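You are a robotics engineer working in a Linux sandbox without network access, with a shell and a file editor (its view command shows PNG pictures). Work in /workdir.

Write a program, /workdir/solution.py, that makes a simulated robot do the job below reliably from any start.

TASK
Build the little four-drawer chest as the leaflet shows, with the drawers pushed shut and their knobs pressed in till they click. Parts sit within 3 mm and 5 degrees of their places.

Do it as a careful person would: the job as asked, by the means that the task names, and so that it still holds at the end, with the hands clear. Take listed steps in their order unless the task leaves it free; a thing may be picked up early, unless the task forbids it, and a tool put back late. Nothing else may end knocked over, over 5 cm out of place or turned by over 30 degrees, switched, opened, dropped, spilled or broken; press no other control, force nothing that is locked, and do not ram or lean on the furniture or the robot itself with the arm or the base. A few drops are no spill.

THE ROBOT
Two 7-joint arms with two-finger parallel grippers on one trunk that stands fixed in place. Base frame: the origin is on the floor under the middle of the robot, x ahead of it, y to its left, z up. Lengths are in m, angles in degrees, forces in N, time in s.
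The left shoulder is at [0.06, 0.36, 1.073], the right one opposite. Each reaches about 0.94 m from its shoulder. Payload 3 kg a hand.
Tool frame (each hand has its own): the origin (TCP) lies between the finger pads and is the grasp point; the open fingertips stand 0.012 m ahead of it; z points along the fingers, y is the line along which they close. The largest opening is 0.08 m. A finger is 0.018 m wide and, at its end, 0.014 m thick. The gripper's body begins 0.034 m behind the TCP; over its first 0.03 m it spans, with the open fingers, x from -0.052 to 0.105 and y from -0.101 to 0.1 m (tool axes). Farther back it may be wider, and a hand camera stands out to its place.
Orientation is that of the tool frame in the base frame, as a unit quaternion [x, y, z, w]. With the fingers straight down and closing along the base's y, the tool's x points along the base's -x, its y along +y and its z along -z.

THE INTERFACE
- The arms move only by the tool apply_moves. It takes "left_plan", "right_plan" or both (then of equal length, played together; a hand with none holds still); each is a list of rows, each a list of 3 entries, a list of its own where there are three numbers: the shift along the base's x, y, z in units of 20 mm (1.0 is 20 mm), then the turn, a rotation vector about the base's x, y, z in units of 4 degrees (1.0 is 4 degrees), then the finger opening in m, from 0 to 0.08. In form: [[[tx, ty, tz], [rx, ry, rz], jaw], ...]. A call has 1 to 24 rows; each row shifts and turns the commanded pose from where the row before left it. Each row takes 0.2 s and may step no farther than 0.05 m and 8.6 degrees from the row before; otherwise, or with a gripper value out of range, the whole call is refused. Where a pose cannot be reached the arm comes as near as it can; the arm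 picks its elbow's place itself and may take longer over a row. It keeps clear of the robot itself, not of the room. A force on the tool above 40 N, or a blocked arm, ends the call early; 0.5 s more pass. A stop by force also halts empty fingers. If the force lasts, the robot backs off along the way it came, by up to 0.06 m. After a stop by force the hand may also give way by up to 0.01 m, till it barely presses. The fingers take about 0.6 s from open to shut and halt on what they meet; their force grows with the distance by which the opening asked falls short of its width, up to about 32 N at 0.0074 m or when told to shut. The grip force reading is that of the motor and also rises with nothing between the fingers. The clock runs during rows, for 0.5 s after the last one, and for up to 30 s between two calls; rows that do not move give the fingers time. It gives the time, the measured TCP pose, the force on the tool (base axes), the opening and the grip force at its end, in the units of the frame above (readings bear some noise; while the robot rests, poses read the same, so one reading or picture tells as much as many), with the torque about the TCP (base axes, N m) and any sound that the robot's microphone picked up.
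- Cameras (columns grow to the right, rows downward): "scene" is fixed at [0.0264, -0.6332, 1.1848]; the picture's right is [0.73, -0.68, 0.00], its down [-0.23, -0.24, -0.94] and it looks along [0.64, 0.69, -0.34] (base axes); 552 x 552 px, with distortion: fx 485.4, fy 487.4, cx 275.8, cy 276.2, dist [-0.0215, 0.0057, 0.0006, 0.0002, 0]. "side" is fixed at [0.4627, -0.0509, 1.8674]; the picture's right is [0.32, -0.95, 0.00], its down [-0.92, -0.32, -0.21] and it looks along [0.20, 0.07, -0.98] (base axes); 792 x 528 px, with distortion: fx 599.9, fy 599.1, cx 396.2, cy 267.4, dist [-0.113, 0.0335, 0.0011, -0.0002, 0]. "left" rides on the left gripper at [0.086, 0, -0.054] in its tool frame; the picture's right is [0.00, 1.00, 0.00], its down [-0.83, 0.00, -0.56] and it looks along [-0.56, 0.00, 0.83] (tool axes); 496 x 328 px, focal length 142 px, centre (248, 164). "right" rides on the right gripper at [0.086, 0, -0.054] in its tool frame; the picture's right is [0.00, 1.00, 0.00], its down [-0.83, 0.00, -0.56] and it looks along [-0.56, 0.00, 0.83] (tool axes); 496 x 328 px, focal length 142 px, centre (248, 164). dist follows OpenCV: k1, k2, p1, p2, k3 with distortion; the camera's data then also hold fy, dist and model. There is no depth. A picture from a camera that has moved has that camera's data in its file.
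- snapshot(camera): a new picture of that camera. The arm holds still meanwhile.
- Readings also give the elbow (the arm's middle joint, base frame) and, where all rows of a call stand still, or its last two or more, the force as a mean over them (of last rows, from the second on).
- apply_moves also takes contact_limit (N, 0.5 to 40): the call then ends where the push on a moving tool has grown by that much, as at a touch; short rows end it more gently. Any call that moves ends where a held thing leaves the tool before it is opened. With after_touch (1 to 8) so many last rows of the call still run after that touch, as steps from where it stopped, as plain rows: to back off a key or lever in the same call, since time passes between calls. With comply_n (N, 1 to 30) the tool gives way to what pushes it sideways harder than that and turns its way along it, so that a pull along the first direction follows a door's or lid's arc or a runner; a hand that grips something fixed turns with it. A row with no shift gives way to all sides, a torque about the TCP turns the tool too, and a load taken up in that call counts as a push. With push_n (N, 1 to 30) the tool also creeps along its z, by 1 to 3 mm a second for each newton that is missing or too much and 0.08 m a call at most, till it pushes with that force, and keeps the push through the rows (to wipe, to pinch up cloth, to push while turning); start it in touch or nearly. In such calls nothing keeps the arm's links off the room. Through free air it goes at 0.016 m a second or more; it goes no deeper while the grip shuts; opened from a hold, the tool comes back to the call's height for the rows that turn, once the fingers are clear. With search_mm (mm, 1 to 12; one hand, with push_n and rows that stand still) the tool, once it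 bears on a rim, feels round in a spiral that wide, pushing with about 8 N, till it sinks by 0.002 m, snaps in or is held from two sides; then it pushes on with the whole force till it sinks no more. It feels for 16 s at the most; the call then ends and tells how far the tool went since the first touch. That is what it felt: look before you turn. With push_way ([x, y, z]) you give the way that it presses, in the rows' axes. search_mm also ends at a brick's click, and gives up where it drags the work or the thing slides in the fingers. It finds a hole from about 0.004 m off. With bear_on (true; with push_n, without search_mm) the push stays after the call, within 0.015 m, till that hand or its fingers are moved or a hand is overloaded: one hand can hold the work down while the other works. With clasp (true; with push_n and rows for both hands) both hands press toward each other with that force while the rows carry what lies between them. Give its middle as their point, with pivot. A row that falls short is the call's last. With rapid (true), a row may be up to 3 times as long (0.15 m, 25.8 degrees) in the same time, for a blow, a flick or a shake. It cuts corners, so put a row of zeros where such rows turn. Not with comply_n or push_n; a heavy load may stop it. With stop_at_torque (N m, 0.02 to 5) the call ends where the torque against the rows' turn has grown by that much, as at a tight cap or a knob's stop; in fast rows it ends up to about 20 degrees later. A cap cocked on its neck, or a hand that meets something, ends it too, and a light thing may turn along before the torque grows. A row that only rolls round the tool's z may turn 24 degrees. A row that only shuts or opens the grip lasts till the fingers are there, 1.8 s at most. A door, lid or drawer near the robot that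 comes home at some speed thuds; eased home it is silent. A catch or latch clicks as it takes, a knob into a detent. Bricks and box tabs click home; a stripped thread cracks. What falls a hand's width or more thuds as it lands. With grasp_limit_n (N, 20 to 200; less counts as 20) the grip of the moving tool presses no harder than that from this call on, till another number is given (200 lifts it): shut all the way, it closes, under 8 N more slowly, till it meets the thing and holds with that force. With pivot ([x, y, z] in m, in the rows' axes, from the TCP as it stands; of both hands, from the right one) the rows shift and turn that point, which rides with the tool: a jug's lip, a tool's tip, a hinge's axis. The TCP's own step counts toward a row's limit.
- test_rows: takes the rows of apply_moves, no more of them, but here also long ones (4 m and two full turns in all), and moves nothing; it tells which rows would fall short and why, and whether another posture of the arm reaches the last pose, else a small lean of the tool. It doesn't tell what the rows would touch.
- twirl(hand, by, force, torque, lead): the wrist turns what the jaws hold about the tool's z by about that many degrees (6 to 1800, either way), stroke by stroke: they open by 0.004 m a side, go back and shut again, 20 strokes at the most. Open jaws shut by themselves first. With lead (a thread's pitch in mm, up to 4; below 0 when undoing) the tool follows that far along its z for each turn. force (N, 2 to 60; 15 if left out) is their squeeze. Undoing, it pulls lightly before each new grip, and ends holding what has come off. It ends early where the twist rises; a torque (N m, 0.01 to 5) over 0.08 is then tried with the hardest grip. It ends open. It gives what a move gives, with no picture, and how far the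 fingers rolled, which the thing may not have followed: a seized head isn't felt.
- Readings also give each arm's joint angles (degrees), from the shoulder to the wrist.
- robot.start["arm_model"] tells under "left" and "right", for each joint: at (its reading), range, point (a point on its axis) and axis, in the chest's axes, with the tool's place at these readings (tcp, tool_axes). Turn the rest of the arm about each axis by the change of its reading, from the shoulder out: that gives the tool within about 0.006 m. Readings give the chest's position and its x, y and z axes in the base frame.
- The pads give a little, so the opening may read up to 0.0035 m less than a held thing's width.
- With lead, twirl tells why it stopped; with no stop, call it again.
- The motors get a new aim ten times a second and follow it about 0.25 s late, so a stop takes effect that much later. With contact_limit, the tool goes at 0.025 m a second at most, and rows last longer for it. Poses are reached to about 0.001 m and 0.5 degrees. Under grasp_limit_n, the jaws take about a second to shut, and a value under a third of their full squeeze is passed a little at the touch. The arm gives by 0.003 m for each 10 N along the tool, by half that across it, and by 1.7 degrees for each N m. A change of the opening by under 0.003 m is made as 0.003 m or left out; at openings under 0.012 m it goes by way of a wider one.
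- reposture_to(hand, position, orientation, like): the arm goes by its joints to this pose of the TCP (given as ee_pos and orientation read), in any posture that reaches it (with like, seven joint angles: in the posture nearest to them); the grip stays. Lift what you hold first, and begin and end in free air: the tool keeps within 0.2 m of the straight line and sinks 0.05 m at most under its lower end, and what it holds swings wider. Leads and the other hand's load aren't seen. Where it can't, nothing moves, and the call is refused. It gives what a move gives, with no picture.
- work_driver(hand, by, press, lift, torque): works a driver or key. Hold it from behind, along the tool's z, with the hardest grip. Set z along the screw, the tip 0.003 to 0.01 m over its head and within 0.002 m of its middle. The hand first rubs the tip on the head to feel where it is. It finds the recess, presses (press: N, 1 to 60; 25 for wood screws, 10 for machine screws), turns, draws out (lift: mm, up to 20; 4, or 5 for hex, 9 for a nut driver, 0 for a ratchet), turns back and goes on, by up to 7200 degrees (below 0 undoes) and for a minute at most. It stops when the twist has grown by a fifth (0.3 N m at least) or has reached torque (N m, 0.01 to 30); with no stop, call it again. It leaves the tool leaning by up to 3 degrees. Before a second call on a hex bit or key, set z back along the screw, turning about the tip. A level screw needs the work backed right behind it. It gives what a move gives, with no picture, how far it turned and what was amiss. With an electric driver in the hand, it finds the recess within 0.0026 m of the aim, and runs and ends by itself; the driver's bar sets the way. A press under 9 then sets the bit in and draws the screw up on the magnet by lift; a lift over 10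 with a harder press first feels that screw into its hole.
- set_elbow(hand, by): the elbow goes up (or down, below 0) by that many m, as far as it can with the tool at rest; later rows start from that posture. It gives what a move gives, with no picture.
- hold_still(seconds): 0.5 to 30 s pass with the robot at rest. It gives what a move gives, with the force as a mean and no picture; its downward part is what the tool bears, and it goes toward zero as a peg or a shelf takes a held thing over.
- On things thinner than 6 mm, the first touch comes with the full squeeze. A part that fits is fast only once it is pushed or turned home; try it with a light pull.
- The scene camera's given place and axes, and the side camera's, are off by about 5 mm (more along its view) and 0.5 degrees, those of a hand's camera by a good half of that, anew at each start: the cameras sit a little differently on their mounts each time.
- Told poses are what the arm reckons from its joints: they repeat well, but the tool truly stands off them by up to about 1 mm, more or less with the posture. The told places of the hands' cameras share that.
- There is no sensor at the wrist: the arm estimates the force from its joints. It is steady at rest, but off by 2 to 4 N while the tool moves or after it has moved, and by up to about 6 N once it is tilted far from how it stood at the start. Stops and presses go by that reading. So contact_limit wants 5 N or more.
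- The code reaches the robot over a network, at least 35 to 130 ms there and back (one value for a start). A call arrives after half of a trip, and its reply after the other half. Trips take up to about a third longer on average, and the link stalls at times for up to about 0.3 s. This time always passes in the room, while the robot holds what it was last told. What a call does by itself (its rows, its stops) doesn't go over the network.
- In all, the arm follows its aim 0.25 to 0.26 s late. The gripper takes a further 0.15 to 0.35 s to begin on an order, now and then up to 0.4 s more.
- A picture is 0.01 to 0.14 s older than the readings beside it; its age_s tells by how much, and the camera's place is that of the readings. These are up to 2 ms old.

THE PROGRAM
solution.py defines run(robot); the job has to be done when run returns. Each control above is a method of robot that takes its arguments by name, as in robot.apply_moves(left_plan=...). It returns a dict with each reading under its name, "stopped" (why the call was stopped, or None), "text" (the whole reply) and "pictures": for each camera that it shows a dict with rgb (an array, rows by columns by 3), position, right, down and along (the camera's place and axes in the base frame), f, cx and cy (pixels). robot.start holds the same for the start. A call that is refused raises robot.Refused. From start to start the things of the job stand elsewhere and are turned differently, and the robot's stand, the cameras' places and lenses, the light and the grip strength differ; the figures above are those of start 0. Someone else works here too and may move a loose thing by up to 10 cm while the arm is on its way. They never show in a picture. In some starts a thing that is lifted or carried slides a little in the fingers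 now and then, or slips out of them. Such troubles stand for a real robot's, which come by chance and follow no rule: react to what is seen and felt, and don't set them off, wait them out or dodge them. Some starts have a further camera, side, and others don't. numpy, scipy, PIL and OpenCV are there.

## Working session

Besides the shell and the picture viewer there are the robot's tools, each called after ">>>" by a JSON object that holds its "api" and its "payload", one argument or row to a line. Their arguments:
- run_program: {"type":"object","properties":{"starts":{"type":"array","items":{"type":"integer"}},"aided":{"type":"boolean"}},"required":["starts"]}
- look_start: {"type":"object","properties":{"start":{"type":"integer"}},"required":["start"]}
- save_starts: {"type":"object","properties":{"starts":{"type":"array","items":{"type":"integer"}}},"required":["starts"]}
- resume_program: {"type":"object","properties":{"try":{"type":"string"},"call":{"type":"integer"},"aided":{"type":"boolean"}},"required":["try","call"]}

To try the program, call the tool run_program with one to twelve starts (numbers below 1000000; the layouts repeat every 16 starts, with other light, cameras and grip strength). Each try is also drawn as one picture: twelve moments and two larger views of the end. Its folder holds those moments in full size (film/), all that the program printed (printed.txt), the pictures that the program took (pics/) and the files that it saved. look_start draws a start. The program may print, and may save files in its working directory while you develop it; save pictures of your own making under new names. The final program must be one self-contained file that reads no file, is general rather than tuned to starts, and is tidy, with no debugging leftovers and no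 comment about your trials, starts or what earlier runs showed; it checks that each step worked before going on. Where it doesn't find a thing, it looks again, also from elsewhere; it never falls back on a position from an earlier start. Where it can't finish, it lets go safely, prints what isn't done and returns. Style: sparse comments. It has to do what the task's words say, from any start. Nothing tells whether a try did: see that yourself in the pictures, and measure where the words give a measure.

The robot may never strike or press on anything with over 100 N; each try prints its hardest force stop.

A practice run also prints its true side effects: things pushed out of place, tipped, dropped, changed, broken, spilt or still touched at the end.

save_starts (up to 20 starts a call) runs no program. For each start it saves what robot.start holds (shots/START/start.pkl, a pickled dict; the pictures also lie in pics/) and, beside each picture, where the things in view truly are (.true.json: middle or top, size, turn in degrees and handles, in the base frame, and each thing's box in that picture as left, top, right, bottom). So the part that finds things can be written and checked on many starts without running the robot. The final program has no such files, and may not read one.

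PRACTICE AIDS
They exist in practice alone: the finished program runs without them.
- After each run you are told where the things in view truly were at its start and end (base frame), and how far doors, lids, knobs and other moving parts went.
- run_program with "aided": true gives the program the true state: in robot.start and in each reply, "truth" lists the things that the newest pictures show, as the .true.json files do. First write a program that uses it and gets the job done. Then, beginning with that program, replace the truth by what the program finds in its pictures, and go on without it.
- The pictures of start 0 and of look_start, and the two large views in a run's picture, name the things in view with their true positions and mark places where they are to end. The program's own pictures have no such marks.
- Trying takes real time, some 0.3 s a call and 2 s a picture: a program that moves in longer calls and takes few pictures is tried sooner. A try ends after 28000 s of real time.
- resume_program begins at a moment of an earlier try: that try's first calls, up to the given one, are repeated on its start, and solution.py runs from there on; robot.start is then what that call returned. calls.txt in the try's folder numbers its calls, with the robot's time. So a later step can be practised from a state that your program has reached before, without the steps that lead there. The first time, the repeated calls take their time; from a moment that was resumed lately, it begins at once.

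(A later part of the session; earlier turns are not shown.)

```bash
cd /workdir && cat src/j_handler.py
```

```text
# ---------------------------------------------------------------- picking up and putting down

# The tool's pose in the part's frame, the opening to come with, the width read when it is held,
# and how far off the middle the open fingers come down.
Grip = namedtuple("Grip", "pose jaw width aside", defaults=[0])
Carry = namedtuple("Carry", "part grip way risk")
FRONT_TILT = 47


def grips(point, headings, tilts, jaw, width, flip=False):
    return [Grip(tool_at(np.array(point) * MM, heading, tilt, flip), jaw * MM, width * MM)
            for tilt in tilts for heading in headings]


def fingertip(T, jaw=0.0):
    """The lowest point of the fingers, or the middle of their lowest edge."""
    x, y = -np.sign(T[2, :2]) * (np.abs(T[2, :2]) > 0.1)
    return move(T, (0.009 * x, (0.0145 + jaw / 2) * y, 0.0124))


def on_tips(T, jaw=0.0):
    """The tool pose that has the lowest point of its fingers where T has its origin."""
    return shifted(T, T[:3, 3] - fingertip(T, jaw))


def pinch(point, side, heading, tilt, flip, width):
    """The fingers' very tips on a narrow thing, coming from one side along the part's x."""
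    tool = mm(*point) @ turn("y", 90 * side) @ on_tips(tool_at((0, 0, 0), heading, tilt, flip))
    return Grip(tool, (width + 14) * MM, width * MM)


PANEL_GRIPS = grips((0, 0, 90), (90, -90), (0, 15, 28), 32, 12)
BACK_GRIPS = [grip for x in (-34, 34) for grip in grips((x, 0, 87.5), (0, 180), (0, 12), 22, 6)]
# A dowel has to lie along the whole pad, or it tilts when it is pressed. By its head it can only be moved aside.
DOWEL_GRIPS, HEAD_GRIPS = ([grip._replace(pose=grip.pose @ mm(x, 0, 0))
                            for tilt, x in ((0, 0), (20, 0), (0, 4), (0, -4), (36, 0))
                            for grip in grips((0, 0, height), range(0, 360, 30), (tilt,), 24, 7)] for height in (22, 31))
TOP_GRIPS = grips((0, 0, 33), (0, 180), (0, 20, 35), 40, 14)
DRAWER_GRIPS = [grip._replace(aside=aside * MM) for jaw, aside in ((59, 0), (59, 1.2), (59, -1.2), (57, 0))
                for grip in grips((0, -43.5, 41), (90,), (FRONT_TILT,), jaw, 54, True)]
KNOB_GRIPS = grips((0, -11, 11), (90,), (FRONT_TILT,), 30, 16.5, True)
SHIFTING_GRIPS = {DOWEL: DOWEL_GRIPS + HEAD_GRIPS,
                  DRAWER: grips((0, -42, 44), (0, 180), (0, 15), 26, 9),
                  KNOB: grips((0, -6.7, 8.5), (90, -90), (0,), 30, 16.5) + grips((0, 0, 8), (0, 180), (0, 15), 38, 25.4)
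                  + grips((0, -6.7, 10.5), (90, -90), (20,), 30, 16.5)}
# A lying panel is lifted by one end of its rib; the other hand then takes it by the other end of its top edge.
RIB_GRIPS = [pinch((7.1 * side, -30 * end, 56.5), side, 90 * end, tilt, flip, 5)
             for tilt in (12, 0, 28) for flip in (False, True) for end in (1, -1) for side in (1, -1)]
END_GRIPS = [grip for flip in (False, True) for end in (1, -1)
             for grip in grips((0, -25 * end, 90), (90 * end,), (15, 28), 32, 12, flip)]
# Offsets in mm at which a held part feels for its opening: along the finger pads, and across them.
PECKS = [(0, 0), (1.6, 0), (-1.6, 0), (0, 1.3), (0, -1.3), (3.2, 0), (-3.2, 0), (4.8, 0), (-4.8, 0)]


def backed(T, height):
    """The tool drawn back along its fingers till it is so much higher."""
    return shifted(T, T[:3, 2] * height / T[2, 2])


def taking(part, grip):
    return part.pose @ grip.pose @ frame((0, grip.aside, 0))


def safest_first(options):
    """Puts off the options with little room for the fingers, and even more those that have failed before."""
    later = []
    for option in options:
        if option[2].risk:
            later.append(option)
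        else:
            yield option
    yield from sorted(later, key=lambda option: option[2].risk)


def lifted(take):
    """Where the tool takes a thing first: up, and a hand that leans far also back, from under what overhangs it."""
    return backed(raised(take, 0.012), 0.03 * (take[2, 2] > -0.72))


def leaning(corner, roll, pitch):
    """A panel's lean that makes one corner of its foot the lowest point."""
    return frame(corner) @ turn("y", np.sign(corner[0]) * roll) @ turn("x", -np.sign(corner[1]) * pitch) @ frame(-corner)


def misfit(shape, T, seat):
    """How far the lower part of a shape is from its seat, as a share of what is allowed."""
    points = shape.points[shape.points[:, 2] < 0.02]
    return np.abs((move(T, points) - move(seat, points)) / (0.003, 0.003, 0.0025)).max()


class Handler(Seer):
    def __init__(self, robot):
        super().__init__(robot)
        self.misses = []

    def carries(self, parts, grips, ref, way):
        """Options for taking one of the parts along the way, a list of its poses in the frame of ref."""
        for part, grip in itertools.product(parts, grips):
            take, put = taking(part, grip), [ref.pose @ X @ grip.pose for X in way]
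            top = max(take[2, 3] + part.shape.high[2] + 0.03, put[0][2, 3])
            poses = [backed(take, 0.045), take, lifted(take), at_height(lifted(take), top), at_height(put[0], top), *put]
            fetching = sampled([take, poses[0], raised(poses[0], 0.08), *poses[:4]], 0.015, 9)
            for arm in self.nearest_arms(take, put[-1]):
                if (arm is not self.steadying and in_range(arm, poses) and clear(fetching, grip.jaw, self.obstacles(arm))
                        and clear(sampled(poses[4:], 0.015, 9), grip.jaw, self.obstacles(arm, part))):
                    tight = part.shape is DOWEL and not clear(fetching[:4], grip.jaw, self.obstacles(arm, part), 3 * MM)
                    failed = sum(apart(take, T)[0] < 2 * MM and abs(take[:3, 1] @ T[:3, 1]) > 0.99 for T in self.misses)
                    yield arm, poses, Carry(part, grip, way, tight + 2 * failed)

    def fetch(self, options):
        """Picks up the part of the first option that works; returns the arm and the way for it, or None."""
        option = self.choose(safest_first(options))
        if option:
            arm, _, carry = option
            self.grasp(arm, carry.part, carry.grip)
            return arm, carry.way

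    def approach(self, arm, part, grip):
        """Brings the open fingers to just over the part, as the hand's camera sees it."""
        take, planned = functools.partial(taking, part, grip), part.pose
        hover = move(part.pose, part.shape.points)[:, 2].max() - take()[2, 3] + 0.022
        arm.jaw = grip.jaw
        self.travel(arm, backed(take(), max(hover + 0.02, 0.045)))
        if part.shape is DOWEL:
            self.sight_dowel(arm, part, backed(take(), hover))
            return arm.go(backed(take(), hover - 0.006), pace=0.02)
        for _ in range(4):
            moved = self.sight(arm.look(), part)
            if np.any(np.greater(apart(planned, part.pose), (0.012, 8))):
                raise Trouble(f"the {part.name} has been moved")
            if moved < 1.5 * MM and arm.pose[2, 3] < take()[2, 3] + hover + 0.01:
                break
            arm.go(backed(take(), hover), pace=0.02)

    def grasp(self, arm, part, grip):
        self.approach(arm, part, grip)
        take = taking(part, grip)
        if arm.feel(between(arm.aim, take)[:3]) and arm.pose[2, 3] > take[2, 3] + 2.5 * MM:
            self.misses.append(take)
            raise Trouble(f"the fingers met something on their way to the {part.name}", part)
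        for tries_left in (1, 0):
            arm.grip(0)
            arm.rest()
            excess = arm.width - grip.width
            if abs(excess) < 3 * MM:
                break
            arm.grip(grip.jaw)
            if excess < 0 or not tries_left:
                self.misses.append(take)
                raise Trouble(f"the fingers missed the {part.name}", part)
            arm.shift(UP * 2 * MM)  # they may have shut on its holder
        arm.grip_used, arm.held, part.origin = grip, part, part.pose
        offset = (inv(arm.pose) @ take)[:3, 3] * (1, 0, 1)
        part.pose = part.gripped = shifted(inv(grip.pose), offset)
        part.hand = arm.hand
        if arm.other.held:
            giver, arm.other.held = arm.other, None
            giver.grip(giver.grip_used.jaw)
            giver.shift(-giver.pose[:3, 2] * 0.1)
        taken = arm.aim
        arm.go(raised(taken, 0.012), lifted(taken), pace=0.008)

    def release(self, arm, away):
        part, arm.held = arm.held, None
        part.pose, part.hand = arm.pose @ part.pose, None
        arm.grip(arm.grip_used.jaw)
        arm.rest(1)
        arm.shift(away, 0.01)

    def tool_for(self, arm, pose):
        return pose @ inv(arm.held.pose)

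    def short(self, arm, pose, way):
        """How far the held part still has to go along the way to get to a pose."""
        return between(arm.pose @ arm.held.pose, pose)[:3] @ way

    def advance(self, arm, pose, limit=6):
        """Moves the held part to a pose, by the hand's true lean, unless it touches something first."""
        reached = frame(arm.aim[:3, 3], arm.pose[:3, :3]) @ arm.held.pose
        return arm.feel(between(reached, pose)[:3], limit)

    def observe(self, arm, ref):
        """Measures the held part and the chest in one picture."""
        view, chest = arm.look(), self.world.chest
        self.sight_held(view, arm.held)
        if arm.held.shape is DRAWER and (arm.grip_used.pose @ arm.held.pose)[2, 3] < -6 * MM:
            raise Trouble("the drawer has slid to the fingertips")
        if arm.held is not self.world.top and self.sight(view, chest, 0.4) > 0.012:  # the top hides it
            raise Trouble("the chest has been moved")
        if ref is not chest:
            ref.pose, play = chest.pose @ ref.seat, 1.5 if ref.shape is DOWEL_HOLE else 0.7  # a side panel may lean
            fit([view], {ref: sigmas(play, 0.7, 0, 0, 0, 0.5, chest.pose[:3, :3])}, self.world.scene, (2, 1.2))

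    def align(self, arm, ref, X, standoff=None):
        """Brings the held part to X in the frame of ref, as the hand's camera sees the two."""
        for look in range(4):
            self.observe(arm, ref)
            goal = self.tool_for(arm, ref.pose @ X)
            off, angle = apart(arm.aim, goal)
            if look and off < MM and angle < 0.4:
                break
            if standoff is not None and (off > 4 * MM or angle > 2):
                arm.go(self.tool_for(arm, ref.pose @ standoff), pace=0.008)
            arm.go(goal, pace=0.008)

    def enter(self, arm, goal, way, depth, sunk):
        """Gets the held part to sink so far into an opening of this depth before the goal; feels for it if need be."""
        aside, start = arm.pose[:3, 1], depth + 0.003
        across, inside = unit(np.cross(aside, way)), depth - sunk
        for a, b in PECKS:
            offset = (a * across + b * aside) * MM
            if not self.advance(arm, shifted(goal, offset - way * start)):
                self.advance(arm, shifted(goal, offset - way * max(depth - 0.022, -0.004)))
            if self.short(arm, goal, way) > inside:
                arm.press(way, 9, 3)
            if self.short(arm, goal, way) < inside:
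                arm.held.pose = arm.held.gripped = shifted(arm.held.pose, -offset @ arm.pose[:3, :3])
                return True
            start = self.short(arm, goal, way) + 0.003
            arm.shift(-way * 0.01)  # half of it only takes the push off
        self.advance(arm, shifted(goal, -way * inside))
        arm.press(way, 9, 2, search_mm=3)
        return self.short(arm, goal, way) < inside

    def corner_first(self, arm, goal, corner):
        """Dips a corner of the leaning panel into its slot, slides it to the slot's end and side, and rights it."""
        side, end = np.sign(corner[:2])
        stages = [(-2, -2.5, 5, 1.5), (-2, 1, 5, 1.5), (-2, 2, 5, 0), (1.5, 2, 5, 0), (2.5, 2, 0, 0)]
        poses = [goal @ mm(side * x, end * y, 7) @ leaning(corner, roll, pitch) for x, y, roll, pitch in stages]
        arm.go(self.tool_for(arm, raised(poses[0], 0.008)), pace=0.008)
        self.advance(arm, raised(poses[0], -0.005), 5)
        tools = sampled([self.tool_for(arm, T) for T in poses], 0.002, 1)
        arm.play([between(A, B) for A, B in zip(tools, tools[1:])], push_n=6, push_way=[0, 0, -1])

    def into_hole(self, arm, goal, depth):
        """Sinks the held dowel into its hole, feeling round for it if need be. One that has slid down touches early."""
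        if not self.advance(arm, raised(goal, depth + 0.003)):
            self.advance(arm, raised(goal, 0.006))
        rim = max(depth, self.short(arm, goal, -UP))
        for force, options in ((12, {}), (9, {"search_mm": 3}), (15, {})):
            if self.short(arm, goal, -UP) > rim - 0.005:
                arm.press(-UP, force, 3, **options)
        return self.short(arm, goal, -UP) < rim - 0.0035

    def lower(self, arm, seat, depth, corner=None):
        """Lowers the held part into its seat on the chest, which it enters so far above it."""
        part, chest = arm.held, self.world.chest
        above = raised(seat, depth + 0.018)
        self.travel(arm, self.tool_for(arm, chest.pose @ above))
        for _ in range(3):
            self.align(arm, chest, raised(seat, depth + 0.01))
            goal = chest.pose @ seat
            if corner is not None:
                self.corner_first(arm, goal, corner)
            elif self.enter(arm, goal, -UP, depth, min(depth / 4, 0.007)) and self.short(arm, goal, -UP) > 2 * MM:
                arm.feel(-UP * (self.short(arm, goal, -UP) + 0.004), 12)
            arm.press(-UP, 12, 3)
            # A part that is well inside is not lifted again, as that would lift its seat too.
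            inside = abs(self.short(arm, goal, -UP)) < (0.6 * depth if corner is None else 1.8 * MM)
            if not inside:
                self.observe(arm, chest)
            if inside or misfit(part.shape, arm.pose @ part.pose, chest.pose @ seat) < 1:
                return self.leave_seated(arm, seat, goal, self.short(arm, goal, -UP) > 2 * MM)
            arm.shift(UP * (depth + 0.017 - self.short(arm, goal, -UP)), 0.006)
        arm.go(self.tool_for(arm, chest.pose @ above), pace=0.008)
        raise Trouble(f"the {part.name} does not go into its seat", chest)

    def leave_seated(self, arm, seat, goal, high):
        part = arm.held
        self.release(arm, UP * 0.043)
        if high:
            self.tamp(arm, part, goal)
        self.world.attach(part, seat)
        self.sight(arm.look(), self.world.chest, 0.35)

    def tamp(self, arm, part, goal):
        """Pushes a part down to the goal with the shut fingertips, which also feel whether it is there."""
        head = move(goal, (0, 0, part.shape.high[2]))

        def proud():
            return fingertip(arm.pose)[2] - head[2]

        arm.grip(0)
        self.try_travel(arm, tool_at(head + UP * 0.04, yaw_of(arm.aim) + 180))
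        arm.go(shifted(arm.aim, (head - fingertip(arm.aim)) * (1, 1, 0)), pace=0.015)
        arm.feel(-UP * (proud() + 0.003))
        arm.press(-UP, 12, 5)
        if proud() > 1.2 * MM:
            arm.press(-UP, 30, 8, bear_on=True)
            for _ in range(15):
                before = proud()
                arm.call("hold_still", seconds=6)
                if before - proud() < 0.2 * MM:
                    break
        left = proud()
        arm.shift(UP * 0.048, 0.008)
        if left < -5 * MM:
            raise Trouble(f"the {part.name} is not in its seat", part)
        if left > 3 * MM:
            print(f"The {part.name} stands {left / MM:.0f} mm proud of its place.")

    def set_down(self, arm, pose, height=0.018):
        """Sets the held part down by feel, from so high over its place."""
        part = arm.held
        self.travel(arm, self.tool_for(arm, raised(pose, height)))
        self.sight_held(arm.look(), part)
        arm.go(self.tool_for(arm, raised(pose, height)), pace=0.008)
        arm.feel(-UP * (height + 0.008), 5)
        self.release(arm, -arm.pose[:3, 2] * 0.04)
        part.pose = pose
        self.sight(arm.look(), part)

    def put_back(self, arm):
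        """Returns what the hand holds to where it was taken, else sets it down on what is below."""
        part = arm.held
        for alone, height in itertools.product((False, True), (0.06, 0.03, 0.09)):
            if alone:
                self.leave_chest()
            if self.route(arm, self.tool_for(arm, raised(part.origin, height))):
                return self.set_down(arm, part.origin, height)
        arm.feel(-UP * (move(arm.pose @ part.pose, part.shape.points)[:, 2].min() - self.world.level + 0.005), 5)
        self.release(arm, UP * 0.04)
        raise Trouble(f"the {part.name} could not be put back", part)

    def let_go(self, arm):
        """Frees the hand of what it holds, or draws it back from what it is close to."""
        if arm.held:
            self.put_back(arm)
        elif arm is not self.steadying and not clear([arm.pose], arm.width, self.obstacles(arm), 0.004):
            arm.shift(-arm.pose[:3, 2] * 0.04, 0.01)

    def relocate(self, part, places):
        """Sets the part down at the first of the places that an arm can take it to."""
        bench = self.world.bench
        for T in places:
            way = [inv(bench.pose) @ X for X in (raised(T, 0.015), T)]
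            taken = self.fetch(self.carries([part], SHIFTING_GRIPS[part.shape], bench, way))
            if taken:
                self.set_down(taken[0], T)
                return True

    def receipts(self, giver, tool, pose, part, ways):
        """Options for the other hand to take a panel at this pose, off the giver's tool, along one of the ways."""
        for grip, way in ways:
            take = pose @ grip.pose
            poses = [backed(take, 0.065), take] + [self.world.chest.pose @ X @ grip.pose for X in way]
            if take[2, 2] < -0.4 and clear(sampled(poses[:2], 0.02, 9), grip.jaw, [hand_at(tool, 0.02)], 0.008):
                yield giver.other, poses, Carry(part, grip, way, 0)

    def offers(self, part, ways):
        """Options for lifting a panel by its rib to where the other hand can take it."""
        bench, y = self.world.bench, self.world.gap_middle(0.1)[0]
        for yaw, lean, grip, hand in itertools.product((0, 35, -35, 70, -70), (45, 60), RIB_GRIPS, (1, -1)):
            side = np.sign(grip.pose[0, 3])
            X = flat(0.08, y, 0.17, 90 * hand * side + yaw) @ turn("y", -side * lean)
            ribbed = np.isclose((side * part.shape.points[:, 0]).max(), 12 * MM)
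            for arm, poses, carry in self.carries([part] * int(ribbed), [grip], bench, [X]):
                onward = self.receipts(arm, poses[-1], bench.pose @ X, part, ways)
                if arm.hand == HANDS[hand < 0] and any(self.postures(taker, way) for taker, way, _ in onward):
                    yield arm, poses, carry

    def hand_over(self, part, ways):
        """Gets a lying panel into a hand by its top edge; returns what fetch does."""
        taken = self.fetch(self.offers(part, ways))
        if not taken:
            return None
        giver, (X,) = taken
        self.travel(giver, self.tool_for(giver, self.world.bench.pose @ X))
        self.sight_held(giver.look(), part)
        held, origin = part.pose, part.origin
        part.pose, part.hand, self.steadying = giver.pose @ held, None, giver
        try:
            taken = self.fetch(self.receipts(giver, giver.pose, part.pose, part, ways))
        finally:
            self.steadying = None
            part.origin = origin if giver.held else part.holder.pose @ part.home
            if giver.held:
                part.pose, part.hand = held, giver.hand
        if not taken:
            raise Trouble(f"the other hand cannot take the {part.name}")
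        self.retire(giver)
        return taken
```

```bash
cd /workdir && cat src/i_seer.py src/k_job.py
```

```text
# ---------------------------------------------------------------- looking

# Places of the hand over the bench: x, y, z, heading, tilt.
SURVEY = [(0.14, 0.27, 0.21, 0, 0), (0.17, 0.20, 0.21, -70, 0), (0.17, 0.30, 0.21, 70, 0), (0.22, 0.25, 0.21, 0, 20),
          (0.13, 0.03, 0.21, 0, 0), (0.20, 0.00, 0.19, -50, 15), (0.20, -0.02, 0.19, 50, 15),
          (0.17, -0.20, 0.17, 0, 0), (0.20, -0.19, 0.17, 70, 0), (0.23, -0.30, 0.17, 0, 15), (0.20, -0.34, 0.17, -70, 0)]
STANDING = sigmas(1.5, 1.5, 0.5, 0, 0, 1.5)


class Seer(Mover):
    def __init__(self, robot):
        super().__init__(robot)
        pictures = robot.start["pictures"]
        self.first_views = [View(pictures[arm.hand], arm.eye, arm.width, arm.other.pose) for arm in self.arms]

    def views_from(self, places):
        views = []
        for x, y, z, heading, tilt in places:
            poses = [self.world.bench.pose @ tool_at((x, y, z + dz), heading, tilt) for dz in (0, 0.05, 0.1)]
            option = self.choose((arm, [T], None) for T in poses for arm in self.nearest_arms(T)
                                 if arm is not self.steadying and not arm.held
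                                 and clear([T], OPEN, self.obstacles(arm), 0.015))
            if option:
                arm, (T,), _ = option
                self.try_travel(arm, T, OPEN)
                views.append(arm.look())
        return views

    def calibrate(self, views):
        for arm in self.arms:
            calibrate_on_fingers(arm.eye, self.first_views + views)

    def find_bench(self):
        views, level = list(self.first_views), min(arm.chain.shoulder[2] for arm in self.arms) - 0.29
        self.calibrate([])
        for bearing in (0, -45, 45):
            mat = find_mat(views, level)
            self.world.bench.pose = turn("z", bearing) @ frame((0.5, 0, level)) if mat is None else mat
            views += self.views_from([(0, -0.1, 0.25, 0, 0), (0.13, 0.1, 0.25, 0, 0)])
            mat = find_mat(views, level)
            if mat is not None:
                self.world.bench.pose = find_mat(views, bench_height(views, mat))
                return
        raise Trouble("the work mat was not found")

    def survey(self):
        world, views = self.world, []
        for offset in ((0, 0, 0, 0, 0), (-0.04, 0.05, 0.02, 0, 0), (0, -0.06, 0, -20, 0)):
            views += self.views_from(np.add(SURVEY, offset))
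            self.calibrate(views)
            if world.find_fixtures(views):
                break
        else:
            raise Trouble("rack and board were not found")
        for part in world.take_stock(views, [arm.eye for arm in self.arms]):
            self.search(part)

    def views_round(self, part, headings):
        x, y, _ = move(inv(self.world.bench.pose) @ part.pose, part.shape.middle)
        return self.views_from([(np.clip(x, 0.05, 0.22), y, 0.16, heading, 10) for heading in headings])

    def search(self, part):
        """Looks for a part round the place where it was last known, then all over the bench."""
        last = part.pose
        views = [] if last is None else self.views_round(part, (-60, 0, 60))
        for places in ([], SURVEY, np.add(SURVEY, (-0.03, 0.06, -0.04, 20, 0)))[not views:]:
            views += self.views_from(places)
            found = self.world.find(views, part)
            if found and not upright(part.pose):
                views += self.views_round(part, (80, 25, -25, -80))
                part.pose = last
                found = self.world.find(views, part)
            if found:
                return self.world.follow_chest()
            part.pose = last
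        raise Trouble(f"the {part.name} was not found")

    def sight(self, view, thing, enough=GOOD):
        """Refines the pose of a thing that stands on something; returns by how much it was off."""
        before, spin = thing.pose, 0 if thing.shape in (DOWEL, KNOB) else 0.03 / thing.shape.radius
        spreads = [sigmas(size, size, 0, 0, 0, min(size * spin, 17)) for size in (7, 25)[:1 + (thing.shape is not DOWEL)]]
        if refine([view], thing, STANDING, spreads, self.world.scene) < enough:
            thing.pose = before
            raise Trouble(f"the {thing.name} is not where it was", thing)
        if thing.shape is DOWEL:
            thing.pose = before
        self.world.follow_chest()
        return np.linalg.norm(thing.pose[:3, 3] - before[:3, 3])

    def sight_dowel(self, arm, dowel, here):
        """One view hardly tells how far away a dowel stands: the hand comes down to here and rolls aside for more."""
        views, before, things = [arm.look()], dowel.pose, self.obstacles(arm)
        arm.go(here, pace=0.02)
        views.append(arm.look())
        for height, angle in itertools.product((0, 0.03), (80, -80, 45, -45)):
            way = [raised(here, height), raised(here, height) @ turn("z", angle)]
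            camera = move(way[1], arm.eye.pose[:3, 3])
            hidden = any(t.shape.hides(move(inv(t.pose), camera), move(inv(t.pose) @ dowel.pose, [DOWEL.middle]))[0]
                         for t in things if t is not dowel)
            if not hidden and clear(sampled(way, 0.015, 9), arm.jaw, things, 0.005) and arm.can_follow(*way):
                arm.go(*way)
                views.append(arm.look())
                arm.go(way[0], here)
                break
        if refine(views, dowel, sigmas(2, 2, 2, 0, 0, 0), [sigmas(5, 5, 2, 0, 0, 0)], self.world.scene) < GOOD:
            dowel.pose = before
            raise Trouble("the dowel is not where it was", dowel)
        dowel.pose = frame((*dowel.pose[:2, 3], before[2, 3]), before[:3, :3])

    def sight_held(self, view, part):
        """Measures how the part lies between the fingers, where it may have slid or swung."""
        near = hinged(sigmas(1.2, 0.3, 1.2, 0.3, 0.8, 0.3), part.gripped)
        wide = [hinged(sigmas(x, 0, z, 0, swing, 0), part.gripped) for x, z, swing in ((2, 2, 7), (9, 9, 2))]
        if part.shape is DOWEL:  # dowel and knob are too small for the picture to tell how far away they are
            near, wide = sigmas(0.3, 0.7, 0.2, 0, 0, 0), []
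        elif part.shape is KNOB:
            near, *wide = (sigmas(x, y, 0, 0, 0, 0, part.pose[:3, :3]) for x, y in ((0.3, 1), (0, 6)))
        part.pose = part.gripped
        if refine([view], part, near, wide, self.world.scene) < 0.4:
            part.pose = part.gripped
        elif apart(part.pose, part.gripped)[0] > 2.5 * MM:
            part.gripped = part.pose


# ---------------------------------------------------------------- the job

DRAWER_WAY = [mm(0, -128, 6), mm(0, -106, 0.75), mm(0, -40, 0.75)]
KNOB_WAY = [KNOB_SEAT @ mm(0, -45, 0), KNOB_SEAT]
HOLD_SPOTS = [(x, 42, 132) for x in (0, -30, 30)] + [(x, y, 132) for y in (42, 28, 14) for x in (-71, 71)]
DRAWER_PUSH = tool_at((0, -0.0615, 0.026), 90, FRONT_TILT, True)


def either_way(seat):
    return [seat, seat @ turn("z", 180)]


# Leaning fingertips set into a slot of the plinth, by which it can be slid and turned.
WEDGES = [Grip(on_tips(mm(x, y, 22) @ turn("z", heading) @ tool_at((-0.0045, 0, -0.004), 0, 22, flip)), jaw, 0)
          for x, y, jaw in [(0, -3.5, 0.055)] + [(x, y, jaw) for y, jaw in ((3, 0.06), (-18, 0.03), (24, 0.03))
                                                 for x in (-PITCH, PITCH)]
          for flip in (False, True) for heading in (0, 180)]
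# A finger's corner hooked into an end of the middle slot: it reaches farther, but only draws the plinth along.
HOOKS = [Grip(on_tips(mm(0, y, 19) @ turn("z", heading) @ mm(5, -3.75 * side, 0) @ turn("x", 18 * side)
                      @ tool_at((0, 0, 0), 0, tilt, flip), 0.07), 0.07, 0)
         for y, heading in ((-50.25, 90), (43.25, -90)) for tilt, flip in ((28, False), (36, True)) for side in (1, -1)]


class Job(Handler):
    def __init__(self, robot):
        super().__init__(robot)
        self.station = None

    # ---- where the chest is built

    def front_poses(self, chest):
        """Where the tool has to be for the drawers and knobs of a chest with this pose."""
        return [chest @ seat @ X @ grip.pose for seat in DRAWER_SEATS
                for way, grip in ((DRAWER_WAY, DRAWER_GRIPS[0]), (KNOB_WAY, KNOB_GRIPS[0])) for X in way]

    def holds(self, arm, chest):
        """Options for bearing on the top with shut fingers, out of the way of the hand that works at the front."""
        things = [hand_at(T, 0.06) for T in self.front_poses(chest)[8:]]
        carcass = Thing("chest", self.world.carcass, chest)
        for tilt, spot, heading, roll in itertools.product(range(0, 76, 15), HOLD_SPOTS, range(0, 360, 30), (0, 180, 90, 270)):
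            T = on_tips(chest @ mm(*spot) @ tool_at((0, 0, 0), heading, tilt) @ turn("z", roll))
            poses = [raised(T, 0.05), T]
            if in_range(arm, poses) and clear(poses[::-1], 0, things, 0.012) and clear([raised(T, 0.004)], 0, [carcass]):
                yield arm, poses, None

    def worth(self, chest):
        """In how many ways, up to five, the chest could be held there; 0 if it could not be built there."""
        world, back = self.world, self.world.panels[3]
        arm, front = self.nearest_arms(world.board.pose)[0], self.front_poses(chest)
        fixed = [world.bench, world.rack, world.board]
        if any(touch(PLINTH, raised(chest, 0.008), t.shape, t.pose, 0.006) for t in fixed):
            return 0
        if not (clear(front, 0.06, fixed + world.knobs + world.drawers, 0.002) and self.postures(arm, front)):
            return 0
        backs = ([back.pose @ grip.pose, raised(chest @ S @ grip.pose, 0.12), chest @ S @ grip.pose]
                 for grip in BACK_GRIPS for S in either_way(back.seat))
        if not any(self.postures(hand, poses) for poses in backs for hand in self.arms):
            return 0
        holds = (1 for _, poses, _ in self.holds(arm.other, chest) if self.postures(arm.other, poses))
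        return sum(itertools.islice(holds, 5))

    def choose_station(self):
        best = 0
        for yaw, x, aside in itertools.product((0, 20, -20, 50, -50), (0.135, 0.115, 0.1, 0.085), (0.025, 0.012, 0)):
            y, to_rack = self.world.gap_middle(x)
            station = self.world.bench.pose @ flat(x, y + to_rack * aside, 0, yaw) @ FACING
            if best < 5 and (worth := self.worth(station)) > best:
                best, self.station = worth, station
        if not best:
            raise Trouble("no place to build the chest at")

    # ---- step 1: the plinth

    def plinth_path(self):
        world, start = self.world, self.world.chest.pose
        things = world.obstacles(world.chest, world.bench, world.leaflet, *world.dowels)
        spots = [move(world.bench.pose, (x, world.gap_middle(x)[0] + dy, 0))
                 for x in (0.16, 0.135, 0.19, 0.11, 0.22) for dy in (0, 0.008, -0.008)]
        ways = [[]] + [[frame(p, start[:3, :3]), frame(p, self.station[:3, :3])] for p in spots]
        for margin, way in itertools.product((0.012, 0.005, 0.001), ways):
            path = sampled([start, *way, self.station], 0.01, 5)
            free = [T for T in path if min(apart(T, end)[0] + apart(T, end)[1] * 0.002 for end in (start, self.station)) > 2 * margin]
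            if not any(touch(PLINTH, T, t.shape, t.pose, margin) for T in free for t in things):
                return path
        raise Trouble("no room to slide the plinth")

    def clear_dowels(self, path):
        """Stands dowels aside that are in the plinth's way or would be shut in; returns one that stays in its way."""
        world = self.world
        for dowel in world.dowels:
            others, walls = world.obstacles(world.chest, *world.panels), Thing("chest", world.walls, self.station)
            takes = ([backed(T, 0.06), T, raised(T, 0.11)] for T in (dowel.pose @ grip.pose for grip in DOWEL_GRIPS))
            in_way = any(touch(PLINTH, T, DOWEL, dowel.pose, 0.01) for T in path)
            if in_way or not any(clear(poses, 0.024, others) and clear(sampled(poses, 0.02, 9), 0.024, [walls], 0.005)
                                 and any(self.postures(arm, poses) for arm in self.arms) for poses in takes):
                if not self.relocate(dowel, world.free_places(dowel, [dowel.pose], path[::2])) and in_way:
                    return dowel

    def path_away(self, dowel):
        """A short slide of the plinth that gives the fingers room at a dowel."""
        start, things = self.world.chest.pose, self.world.obstacles(self.world.chest, self.world.bench)
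        ends = [shifted(start, move(turn("z", heading), (0.03, 0, 0))) for heading in range(0, 360, 30)]
        for end in sorted(ends, key=lambda T: -PLINTH.distance(move(inv(T), dowel.pose[:3, 3]))):
            path = sampled([start, end], 0.005, 5)
            if not any(touch(PLINTH, T, t.shape, t.pose, MM) for T in path[1:] for t in things):
                return path
        raise Trouble("a dowel is in the plinth's way")

    def strokes(self, path):
        """Options for sliding the plinth along the path, or along as much of it as may be."""
        legs = [(WEDGES, path[:max(2, int(share * len(path)))]) for share in (1, 0.7, 0.45, 0.25)]
        for length in (0.075, 0.035):
            leg = [frame(T[:3, 3], path[0][:3, :3]) for T in path if apart(path[0], T)[0] < length]
            way = unit(move(inv(path[0]), leg[-1][:3, 3]))
            legs.append(([hook for hook in HOOKS if np.sign(hook.pose[1, 3]) * way[1] > 0.6], leg))
        for wedge, leg in ((wedge, leg) for wedges, leg in legs for wedge in wedges):
            poses = [T @ wedge.pose for T in leg]
            before, after = [raised(poses[0], 0.06), raised(poses[0], 0.03)], [poses[-1], raised(poses[-1], 0.04)]
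            for arm in self.nearest_arms(poses[0], poses[-1]):
                things = self.obstacles(arm, self.world.chest)
                if in_range(arm, poses) and clear(before + poses[::2] + after, wedge.jaw, things, 0.004):
                    yield arm, before[1:] + poses[:-1:max(4, len(poses) // 10)] + after, (wedge, leg)

    def bring_plinth(self):
        chest = self.world.chest
        for _ in range(10):
            off, angle = apart(chest.pose, self.station)
            if off < 0.006 and angle < 3:
                self.station = chest.pose
                self.clear_dowels([chest.pose])
                return
            path = self.plinth_path()
            if dowel := self.clear_dowels(path):
                path = self.path_away(dowel)
            option = self.choose(self.strokes(path))
            if not option:
                raise Trouble("no way to slide the plinth")
            arm, _, (wedge, leg) = option
            arm.jaw = wedge.jaw
            self.travel(arm, raised(chest.pose @ wedge.pose, 0.06))
            for height in (0.02, 0.008):
                view = arm.look()
                self.sight(view, chest)
                if self.world.slot_contrast([view]) < -0.05:
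                    chest.pose = chest.pose @ turn("z", 180)
                if np.any(np.greater(apart(chest.pose, path[0]), (0.008, 6))):
                    raise Trouble("the plinth is not as it was")
                arm.go(raised(chest.pose @ wedge.pose, height), pace=0.02)
            arm.feel(-UP * 0.012)
            if arm.pose[2, 3] > (chest.pose @ wedge.pose)[2, 3] + 0.006:
                raise Trouble("the fingertips missed the plinth's slot", chest)
            arm.press(-UP, 8, 3)
            poses = [T @ wedge.pose for T in sampled([chest.pose] + leg[1:], 0.005, 3)]
            arm.play([between(A, B) * [1, 1, 0, 0, 0, 1] for A, B in zip(poses, poses[1:])], push_n=8, push_way=[0, 0, -1])
            chest.pose = flat(*(arm.pose @ inv(wedge.pose))[:2, 3], self.world.level, yaw_of(arm.pose @ inv(wedge.pose)))
            arm.shift(UP * 0.05)
            self.sight(arm.look(), chest)
        raise Trouble("the plinth does not get to its place")

    # ---- steps 2 to 6: the carcass

    def fit_from_above(self, parts, choices, depth, corner=None):
        """Fits one of the parts by the first of the choices (grip, seat) that the arms can manage."""
        loose, lean = [part for part in parts if not part.fitted], np.eye(4) if corner is None else leaning(corner, 5, 1.5)
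        ways = [(grip, [raised(S, depth + 0.018), raised(S @ lean, 0.004), S]) for grip, S in choices]
        taken = self.fetch(option for grip, way in ways for option in self.carries(loose, [grip], self.world.chest, way))
        if not taken and not upright(loose[0].pose):
            taken = self.hand_over(loose[0], ways)
        if not taken:
            raise Trouble(f"no way to fit the {parts[0].name}", min(loose, key=lambda part: part.match))
        arm, way = taken
        self.lower(arm, way[-1], depth, corner)

    def fit_panel(self, panel):
        if panel.shape is BACK:
            self.fit_from_above([panel], itertools.product(BACK_GRIPS, either_way(panel.seat)), 0.096)
        else:
            seat = self.world.chest.pose @ panel.seat
            side = np.sign(move(inv(seat), self.nearest_arms(panel.pose, seat)[0].chain.shoulder)[0])
            corner = np.array([side * 6 * MM, panel.shape.low[1], 0])
            self.fit_from_above([panel], itertools.product(PANEL_GRIPS + END_GRIPS, [panel.seat]), 0.008, corner)

    def fetch_dowel(self, seat):
        """The camera had best look along the panel: then a dowel that misses its hole cannot pass beside it."""
        world = self.world
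        loose = [dowel for dowel in world.dowels if not dowel.fitted]
        ways = [(grip, [raised(S, 0.032), raised(S, 0.009)]) for heading in (90, 60, 120, 30, 150, 0)
                for grip in DOWEL_GRIPS for S in either_way(seat @ turn("z", heading - yaw_of(grip.pose)))]
        for _ in range(3):
            taken = self.fetch(option for grip, way in ways for option in self.carries(loose, [grip], world.chest, way))
            if taken:
                return taken
            if not any(self.relocate(dowel, world.free_places(dowel, [dowel.pose])) for dowel in loose):
                break
        raise Trouble("no way to take a dowel", min(loose, key=lambda dowel: dowel.match))

    def fit_dowel(self, seat):
        chest, hole = self.world.chest, Part("hole", DOWEL_HOLE, seat)
        arm, (above, _) = self.fetch_dowel(seat)
        turned = frame(R=above[:3, :3])
        self.travel(arm, self.tool_for(arm, chest.pose @ above))
        for _ in range(3):
            self.align(arm, hole, raised(turned, 0.024))
            if self.into_hole(arm, hole.pose @ turned, 0.014):
                return self.leave_seated(arm, seat, hole.pose, True)
            arm.shift(UP * 0.024, 0.006)
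        raise Trouble("the dowel does not go into its hole", chest)

    def fit_top(self):
        top = self.world.top
        self.fit_from_above([top], itertools.product(TOP_GRIPS, either_way(top.seat)), 0.016)

    # ---- steps 7 and 8: drawers and knobs

    def steady_chest(self):
        if self.steadying:
            return self.renew_hold()
        chest = self.world.chest
        option = self.choose(self.holds(self.nearest_arms(self.world.board.pose)[1], chest.pose))
        if not option:
            raise Trouble("no way to hold the chest")
        arm, (above, T), _ = option
        arm.jaw = 0
        self.travel(arm, above)
        if self.sight(arm.look(), chest, enough=0.35) > 0.008:
            raise Trouble("the chest has been moved")
        arm.go(raised(T, 0.008), pace=0.02)
        arm.feel(-UP * 0.014)
        arm.press(-UP, 26, bear_on=True)
        self.steadying = arm

    def renew_hold(self):
        """An overload of either arm ends the push."""
        if self.steadying.force[2] < 12:
            self.steadying.press(-UP, 26, bear_on=True)

    def fetch_from_board(self, parts, grips, ref, way):
        """Picks up a drawer or knob for the front. One that is out of the wrist's reach is first set down nearer."""
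        loose, homes = [part for part in parts if not part.fitted], [part.holder.pose @ part.home for part in parts]

        def handy(part, place):
            here, part.pose = part.pose, place
            good = (apart(here, place)[0] > 0.005 and self.world.vacant(part, raised(place, 2 * MM), 0)
                    and any(self.postures(arm, poses) for arm, poses, _ in self.carries([part], grips, ref, way)))
            part.pose = here
            return good

        for _ in range(3):
            self.steady_chest()
            taken = self.fetch(self.carries(loose, grips, ref, way))
            if taken:
                return taken[0]
            self.leave_chest()
            if not any(self.relocate(part, (T for T in homes if handy(part, T))) for part in loose):
                break
        raise Trouble(f"no way to take a {parts[0].name}", min(loose, key=lambda part: part.match))

    def fit_drawer(self, seat):
        world, chest = self.world, self.world.chest
        arm = self.fetch_from_board(world.drawers, DRAWER_GRIPS, chest, [seat @ X for X in DRAWER_WAY])
        drawer = arm.held
        self.travel(arm, self.tool_for(arm, chest.pose @ seat @ DRAWER_WAY[0]))
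        for _ in range(4):
            self.renew_hold()
            self.align(arm, chest, seat @ DRAWER_WAY[1], seat @ DRAWER_WAY[0])
            inward, goal = chest.pose[:3, 1], chest.pose @ seat @ mm(0, 0, 0.75)
            if self.enter(arm, goal, inward, 0.093, 0.007):
                arm.feel(inward * (self.short(arm, goal, inward) - 0.04), 10)
            if self.short(arm, goal, inward) < 0.046:
                self.release(arm, -inward * 0.035)
                return world.attach(drawer, seat)
            arm.shift(inward * (self.short(arm, goal, inward) - 0.112), 0.006)
        raise Trouble("the drawer does not go into its opening")

    def shut(self, seat):
        """Pushes a drawer home with the shut fingertips."""
        self.steady_chest()
        arm, chest = self.steadying.other, self.world.chest
        inward, home = chest.pose[:3, 1], chest.pose @ seat @ DRAWER_PUSH
        arm.grip(0)
        if not self.choose([(arm, [shifted(home, -inward * 0.055), shifted(home, -inward * 0.003)], None)]):
            raise Trouble("no way to shut the drawer")
        self.travel(arm, shifted(home, -inward * 0.055))
        for limit in (7, 14, 22):
            arm.feel(inward * (between(arm.pose, home)[:3] @ inward + 0.004), limit)
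            stop = arm.pose
            if between(stop, home)[:3] @ inward < 1.5 * MM:
                break
        arm.shift(-inward * 0.05)
        self.sight(arm.look(), chest, 0.4)
        if between(stop, chest.pose @ seat @ DRAWER_PUSH)[:3] @ inward > 5 * MM:
            raise Trouble("the drawer is not shut")

    def fit_knob(self, drawer):
        chest = self.world.chest
        arm = self.fetch_from_board(self.world.knobs, KNOB_GRIPS, drawer, KNOB_WAY)
        knob, clicks = arm.held, arm.clicks
        self.travel(arm, self.tool_for(arm, drawer.pose @ KNOB_WAY[0]))
        for _ in range(3):
            self.renew_hold()
            self.align(arm, drawer, KNOB_SEAT @ mm(0, -38, 0))
            inward, goal = chest.pose[:3, 1], drawer.pose @ KNOB_SEAT
            for force in (12, 17, 23) if self.enter(arm, goal, inward, 0.0072, 0.0046) else ():
                if arm.clicks == clicks:
                    arm.press(inward, force, 6)
            if arm.clicks > clicks:
                self.release(arm, -inward * 0.045)
                return self.world.attach(knob, drawer.seat @ KNOB_SEAT)
            arm.shift(inward * (self.short(arm, goal, inward) - 0.05), 0.008)
        raise Trouble("the knob does not click in")

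    # ---- the whole

    def attempt(self, step, *arguments):
        """Does a step, and again after a trouble, unless its part has been fitted by then."""
        lost, troubles, fitted = [], [], self.world.fitted
        while True:
            try:
                self.recover(lost)
                if fitted == self.world.fitted:
                    step(*arguments)
                return
            except Trouble as trouble:
                print("trouble:", trouble)
                troubles.append(str(trouble))
                if len(troubles) > 9 or troubles.count(troubles[-1]) > 3:
                    raise
                if trouble.missing and trouble.missing not in lost:
                    lost.append(trouble.missing)

    def recover(self, lost):
        for arm in self.arms:
            self.let_go(arm)
        while lost:
            self.leave_chest()
            self.search(lost[-1])
            lost.pop()

    def build(self):
        world = self.world
        self.attempt(self.find_bench)
        self.attempt(self.survey)
        self.choose_station()
        self.attempt(self.bring_plinth)
        for panel in world.panels:
            self.attempt(self.fit_panel, panel)
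        for seat in DOWEL_SEATS:
            self.attempt(self.fit_dowel, seat)
        self.attempt(self.fit_top)
        for seat in DRAWER_SEATS:
            self.attempt(self.fit_drawer, seat)
            self.attempt(self.shut, seat)
        for drawer in sorted(world.drawers, key=lambda drawer: drawer.seat[2, 3]):
            self.attempt(self.fit_knob, drawer)

    def withdraw(self):
        """Lets go of everything and takes the hands clear."""
        for step, arm in itertools.product((self.let_go, self.retire), self.arms):
            try:
                self.leave_chest()
                step(arm)
            except Trouble as trouble:
                print("trouble:", trouble)


def run(robot):
    job = Job(robot)
    try:
        job.build()
    except Trouble as trouble:
        print("Not finished:", trouble, "- not fitted:", ", ".join(p.name for p in job.world.parts[1:] if not p.fitted))
    job.withdraw()
```

```bash
cd /workdir && cat src/a_base.py src/c_parts.py src/f_arm.py
```

```text
"""Builds the four-drawer chest. Parts are found by fitting their edges to the hand cameras' pictures."""
import copy
import functools
import itertools
import re
from collections import namedtuple

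import cv2
import numpy as np
from scipy import fft, linalg, ndimage
from scipy.spatial import cKDTree
from scipy.spatial.transform import Rotation

MM = 0.001
UP = np.array([0.0, 0.0, 1.0])
HANDS = ("left", "right")


# ---------------------------------------------------------------- frames

def frame(p=(0, 0, 0), R=None):
    T = np.eye(4)
    T[:3, 3] = p
    if R is not None:
        T[:3, :3] = R
    return T


def mm(x, y, z):
    return frame(np.array([x, y, z]) * MM)


def turn(axis, degrees):
    return frame(R=Rotation.from_euler(axis, degrees, degrees=True).as_matrix())


def inv(T):
    return frame(-T[:3, :3].T @ T[:3, 3], T[:3, :3].T)


def move(T, points):
    return np.asarray(points) @ T[:3, :3].T + T[:3, 3]


def shifted(T, d):
    return frame(d) @ T


def nudged(T, step):
    """T shifted by step[:3] and turned about its own origin by step[3:], in its parent's axes."""
    return frame(T[:3, 3] + step[:3], Rotation.from_rotvec(step[3:]).as_matrix() @ T[:3, :3])


def between(A, B):
    return np.r_[B[:3, 3] - A[:3, 3], Rotation.from_matrix(B[:3, :3] @ A[:3, :3].T).as_rotvec()]


def apart(A, B):
    d = between(A, B)
    return np.linalg.norm(d[:3]), np.degrees(np.linalg.norm(d[3:]))


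def yaw_of(T):
    return np.degrees(np.arctan2(T[1, 0], T[0, 0]))


def upright(T):
    return T[2, 2] > 0.997


def flat(x, y, z, yaw):
    return frame((x, y, z)) @ turn("z", yaw)


def wrap(degrees):
    return (degrees + 180) % 360 - 180


def unit(v):
    return v / np.maximum(np.linalg.norm(v, axis=-1, keepdims=True), 1e-12)


# Parts in their own axes: x to the right as seen from the chest's front, y to the back, z up from the foot.
PITCH = 67.3
SLOT_WALLS = [(6.25, PITCH - 6.25, -50.25, 56.25, 14, 22), (PITCH + 6.25, 92, -50.25, 56.25, 14, 22)]
PLINTH = Shape([(-92, 92, -72, 72, 0, 14), (-92, 92, -72, -50.25, 14, 22), (-92, 92, 56.25, 72, 14, 22),
                (-6.25, 6.25, 43.25, 56.25, 14, 22)] + SLOT_WALLS + mirrored(SLOT_WALLS))
SIDE_BOXES = [(-6, 6, -53, 41, 0, 104), (-6, 1, 41, 47.6, 0, 104), (-6, 6, 47.6, 53, 0, 104), (6, 12, -50, 40, 54, 59)]
LEFT_SIDE = Shape(SIDE_BOXES, holes=[(2, (0, -3, 104), 4.25)])
RIGHT_SIDE = Shape(mirrored(SIDE_BOXES), holes=[(2, (0, -3, 104), 4.25)])
MIDDLE = Shape([(-6, 6, -46.5, 46.5, 0, 104), (-12, 12, -43.5, 46.5, 54, 59)])
BACK = Shape([(-65.5, 65.5, -3, 3, 0, 95.5)])
DOWEL = Shape(rods=[(2, (0, 0, 15), 4, 13.9), (2, (0, 0, 15), 2.9, 15)])
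DOWEL_HOLE = Shape(holes=[(2, (0, 0, 14.1), 4.25)], wires=[((x, -35, 14.1), (x, 35, 14.1)) for x in (-6, 6)])
TOP = Shape([(-86, 86, -60, 60, 0, 14)], rods=[(0, (0, 0, 31), 7, 39)],
            holes=[(2, (-PITCH, 0, 14), 4.25), (2, (PITCH, 0, 14), 4.25)])
DRAWER_WALL = [(22.5, 27, -37.5, 46.5, 0, 43.5)]
DRAWER = Shape([(-27, 27, -46.5, -37.5, 0, 43.5), (-22.5, 22.5, 42, 46.5, 0, 40.5), (-22.5, 22.5, -37.5, 42, 0, 4)]
               + DRAWER_WALL + mirrored(DRAWER_WALL), holes=[(1, (0, -46.5, 22), 3)])
KNOB = Shape(rods=[(1, (0, -6.7, 0), 9, 6), (1, (0, 2.3, 0), 5, 3), (1, (0, 9, 0), 3, 3.7)])
KNOB_CORE = np.mgrid[-5:6:2.5, -11:3:2.5, 0:1].reshape(3, -1).T * MM

RAILS = [(x + a, x + b, -123, -44, 9, 21) for x in (-99, -34, 31.5) for a, b in ((-12, -6.5), (6.5, 12))]
RACK = Shape([(-144, 145, -155, 155, 0, 9), (94, 130, 30, 130, 9, 21), (98, 103, -115, -25, 9, 35.5),
              (109.6, 114.6, -115, -25, 9, 35.5)] + RAILS, step=4)
BOARD = Shape([(-138, 138, -123.5, 123.5, 0, 9)], step=4)
BENCH = Shape([(-25, 600, -650, 650, -40, 0)], step=8)
COLUMNS = (-109.5, -36.5, 36.5, 109.5)

# ---------------------------------------------------------------- arms

OPEN = 0.08
DOWN = np.diag([-1.0, 1.0, -1.0, 1.0])
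NICHE = (-0.59, 0.51)  # the bench's y at which an arm's joints meet the walls


class Trouble(Exception):
    """A step went wrong; missing is the part that has to be looked for again, if any."""

    def __init__(self, message, missing=None):
        super().__init__(message)
        self.missing = missing


def tool_at(p, heading, tilt=0, flip=False):
    """Fingers down, leaning by tilt toward heading; the camera is behind them, or ahead if flipped."""
    return frame(p) @ turn("z", heading) @ turn("y", -tilt) @ turn("z", 180 * flip) @ DOWN


def raised(T, dz):
    return shifted(T, UP * dz)


def at_height(T, z):
    return raised(T, z - T[2, 3])


def sampled(poses, length, degrees):
    """The poses with more of them in between, at most so far apart."""
    dense = [poses[0]]
    for A, B in zip(poses, poses[1:]):
        off, angle = apart(A, B)
        count, d = int(np.ceil(max(off / length, angle / degrees))), between(A, B)
        dense += [nudged(A, d * (i + 1) / count) for i in range(count)]
    return dense


class Arm:
    def __init__(self, robot, hand, state, bench):
        self.robot, self.hand, self.state, self.bench = robot, hand, state, bench
        chest = frame(state["chest position"], np.array(state["chest axes"]).T)
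        self.chain = Chain(state["arm_model"][hand], chest)
        self.eye = Eye(hand)
        self.jaw = OPEN
        self.other = self.held = self.grip_used = None
        self.clicks = 0
        self.aim = self.pose

    def reading(self, name):
        return np.array(self.state[f"{self.hand}_{name}"])

    @property
    def pose(self):
        return frame(self.reading("ee_pos"), Rotation.from_quat(self.reading("orientation")).as_matrix())

    @property
    def force(self):
        return self.reading("wrist_force")

    @property
    def width(self):
        return float(self.reading("gripper_width"))

    @property
    def joints(self):
        return np.radians(self.reading("joint angles"))

    def call(self, control, **arguments):
        try:
            reply = getattr(self.robot, control)(**arguments)
        except self.robot.Refused as refusal:
            self.aim = self.pose
            raise Trouble(f"the robot refused a move: {refusal}")
        self.state.update(reply)
        off, angle = apart(self.aim, self.pose)
        if reply["stopped"] or "push_n" in arguments or off > 1.3 * MM or angle > 0.7:
            self.aim = self.pose
        self.clicks += bool(re.search("heard:.*(snap|click)", reply["text"]))
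        if self.held and ("left the tool" in (reply["stopped"] or "") or self.width < 2 * MM):
            part, self.held = self.held, None
            part.pose, part.hand = self.pose @ part.pose, None
            raise Trouble(f"the {part.name} slipped out of the fingers", part)
        return reply

    def row(self, step):
        return [[float(v) / 0.02 for v in step[:3]], [float(v) / 4 for v in np.degrees(step[3:])], float(self.jaw)]

    def leeway(self, q):
        """For postures (n, 7): how far the arm is from the walls."""
        y = move(inv(self.bench.pose), self.chain.forward(q)[2][:, 2:])[..., 1]
        return np.minimum(y - NICHE[0], NICHE[1] - y).min(1)

    def safe_rows(self, steps):
        """How many of the steps can be played without the elbow drifting to a wall."""
        q, T, doubt = self.joints[None], self.aim, 0
        for count, step in enumerate(steps):
            if step.any():
                T, before = nudged(T, step), self.leeway(q)[0]
                q = self.chain.solve(T, q, 3)[0]
                doubt += np.linalg.norm(step * (1, 1, 1, 0.25, 0.25, 0.25)) * (0.1 if self.chain.margin(q)[0] > 12 else 0.6)
                if self.leeway(q)[0] < min(doubt, before - 0.5 * MM):
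                    return count
        return len(steps)

    def play(self, steps, **options):
        steps, start = steps or [np.zeros(6)], self.aim
        while steps:
            count = self.safe_rows(steps[:24])
            if count < min(3, len(steps)):
                self.call("set_elbow", hand=self.hand, by=0.25)
                count = self.safe_rows(steps[:24])
            if not count:
                raise Trouble(f"the {self.hand} elbow is too near the wall")
            rows, steps = steps[:count], steps[count:]
            self.aim = functools.reduce(nudged, rows, self.aim)
            reply = self.call("apply_moves", **{self.hand + "_plan": [self.row(step) for step in rows]}, **options)
            if reply["stopped"]:
                break
        if apart(start, self.aim)[0] > 0.03:
            self.aim = nudged(self.aim, between(self.aim, self.pose) / 2)
        return reply

    def steps(self, poses, pace):
        """Eased steps through the poses, each at most pace long."""
        steps, here = [], self.aim
        for T in poses:
            d, here = between(here, T), T
            size = max(np.linalg.norm(d[:3]) / pace, np.degrees(np.linalg.norm(d[3:])) / 8)
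            if size < 1e-3 and len(poses) > 1:
                continue
            share = np.ones(max(1, int(np.ceil(size))))
            if len(share) > 1:
                share = np.r_[0.35, share[1:], 0.65, 0.25]
            steps += [d * s for s in share / share.sum()] + [np.zeros(6)] * int(size > 1)
        return steps

    def go(self, *poses, pace=0.04, jaw=None, **options):
        if jaw is not None:
            self.jaw = jaw
        for way in (poses, poses[-1:]):
            reply = self.play(self.steps(way, pace), **options)
            off, angle = apart(self.pose, poses[-1])
            if reply["stopped"] or off > 0.01 or off < 1.3 * MM and angle < 0.7:
                break
        return reply

    def shift(self, d, pace=0.015, **options):
        rows = max(1, int(np.ceil(np.linalg.norm(d) / pace)))
        return self.play([np.r_[d / rows, 0, 0, 0]] * rows, **options)

    def feel(self, d, limit=6):
        """Moves by d unless the hand touches something first; tells whether it did."""
        return bool(self.shift(d, 0.005, contact_limit=limit)["stopped"])

    def press(self, way, force, rows=4, **options):
        self.rest(rows, push_n=force, push_way=[float(v) for v in way], **options)

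    def rest(self, rows=2, **options):
        return self.play([np.zeros(6)] * rows, **options)

    def grip(self, jaw, **options):
        self.jaw = jaw
        self.rest(1, **options)
        return self.width

    def look(self):
        picture = self.robot.snapshot(camera=self.hand)["pictures"][self.hand]
        return View(picture, self.eye, self.width, self.other.pose)

    def raise_elbow(self):
        """Brings the elbow back up if it has drifted to one side."""
        if self.chain.swing(self.chain.forward(self.joints[None])[2])[0] > 0.09:
            self.call("set_elbow", hand=self.hand, by=0.25)

    def can_follow(self, *poses):
        chain = (self.aim,) + poses
        rows = [self.row(between(A, B)) for A, B in zip(chain, poses)]
        try:
            return "fall short" not in self.robot.test_rows(**{self.hand + "_plan": rows})["text"]
        except self.robot.Refused:
            return False

    def reposture(self, T, like):
        return self.call("reposture_to", hand=self.hand, position=T[:3, 3].tolist(),
                         orientation=Rotation.from_matrix(T[:3, :3]).as_quat().tolist(), like=np.degrees(like).tolist())


def make_arms(robot, bench):
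    state = dict(robot.start)
    left, right = (Arm(robot, hand, state, bench) for hand in HANDS)
    left.other, right.other = right, left
    return left, right
```

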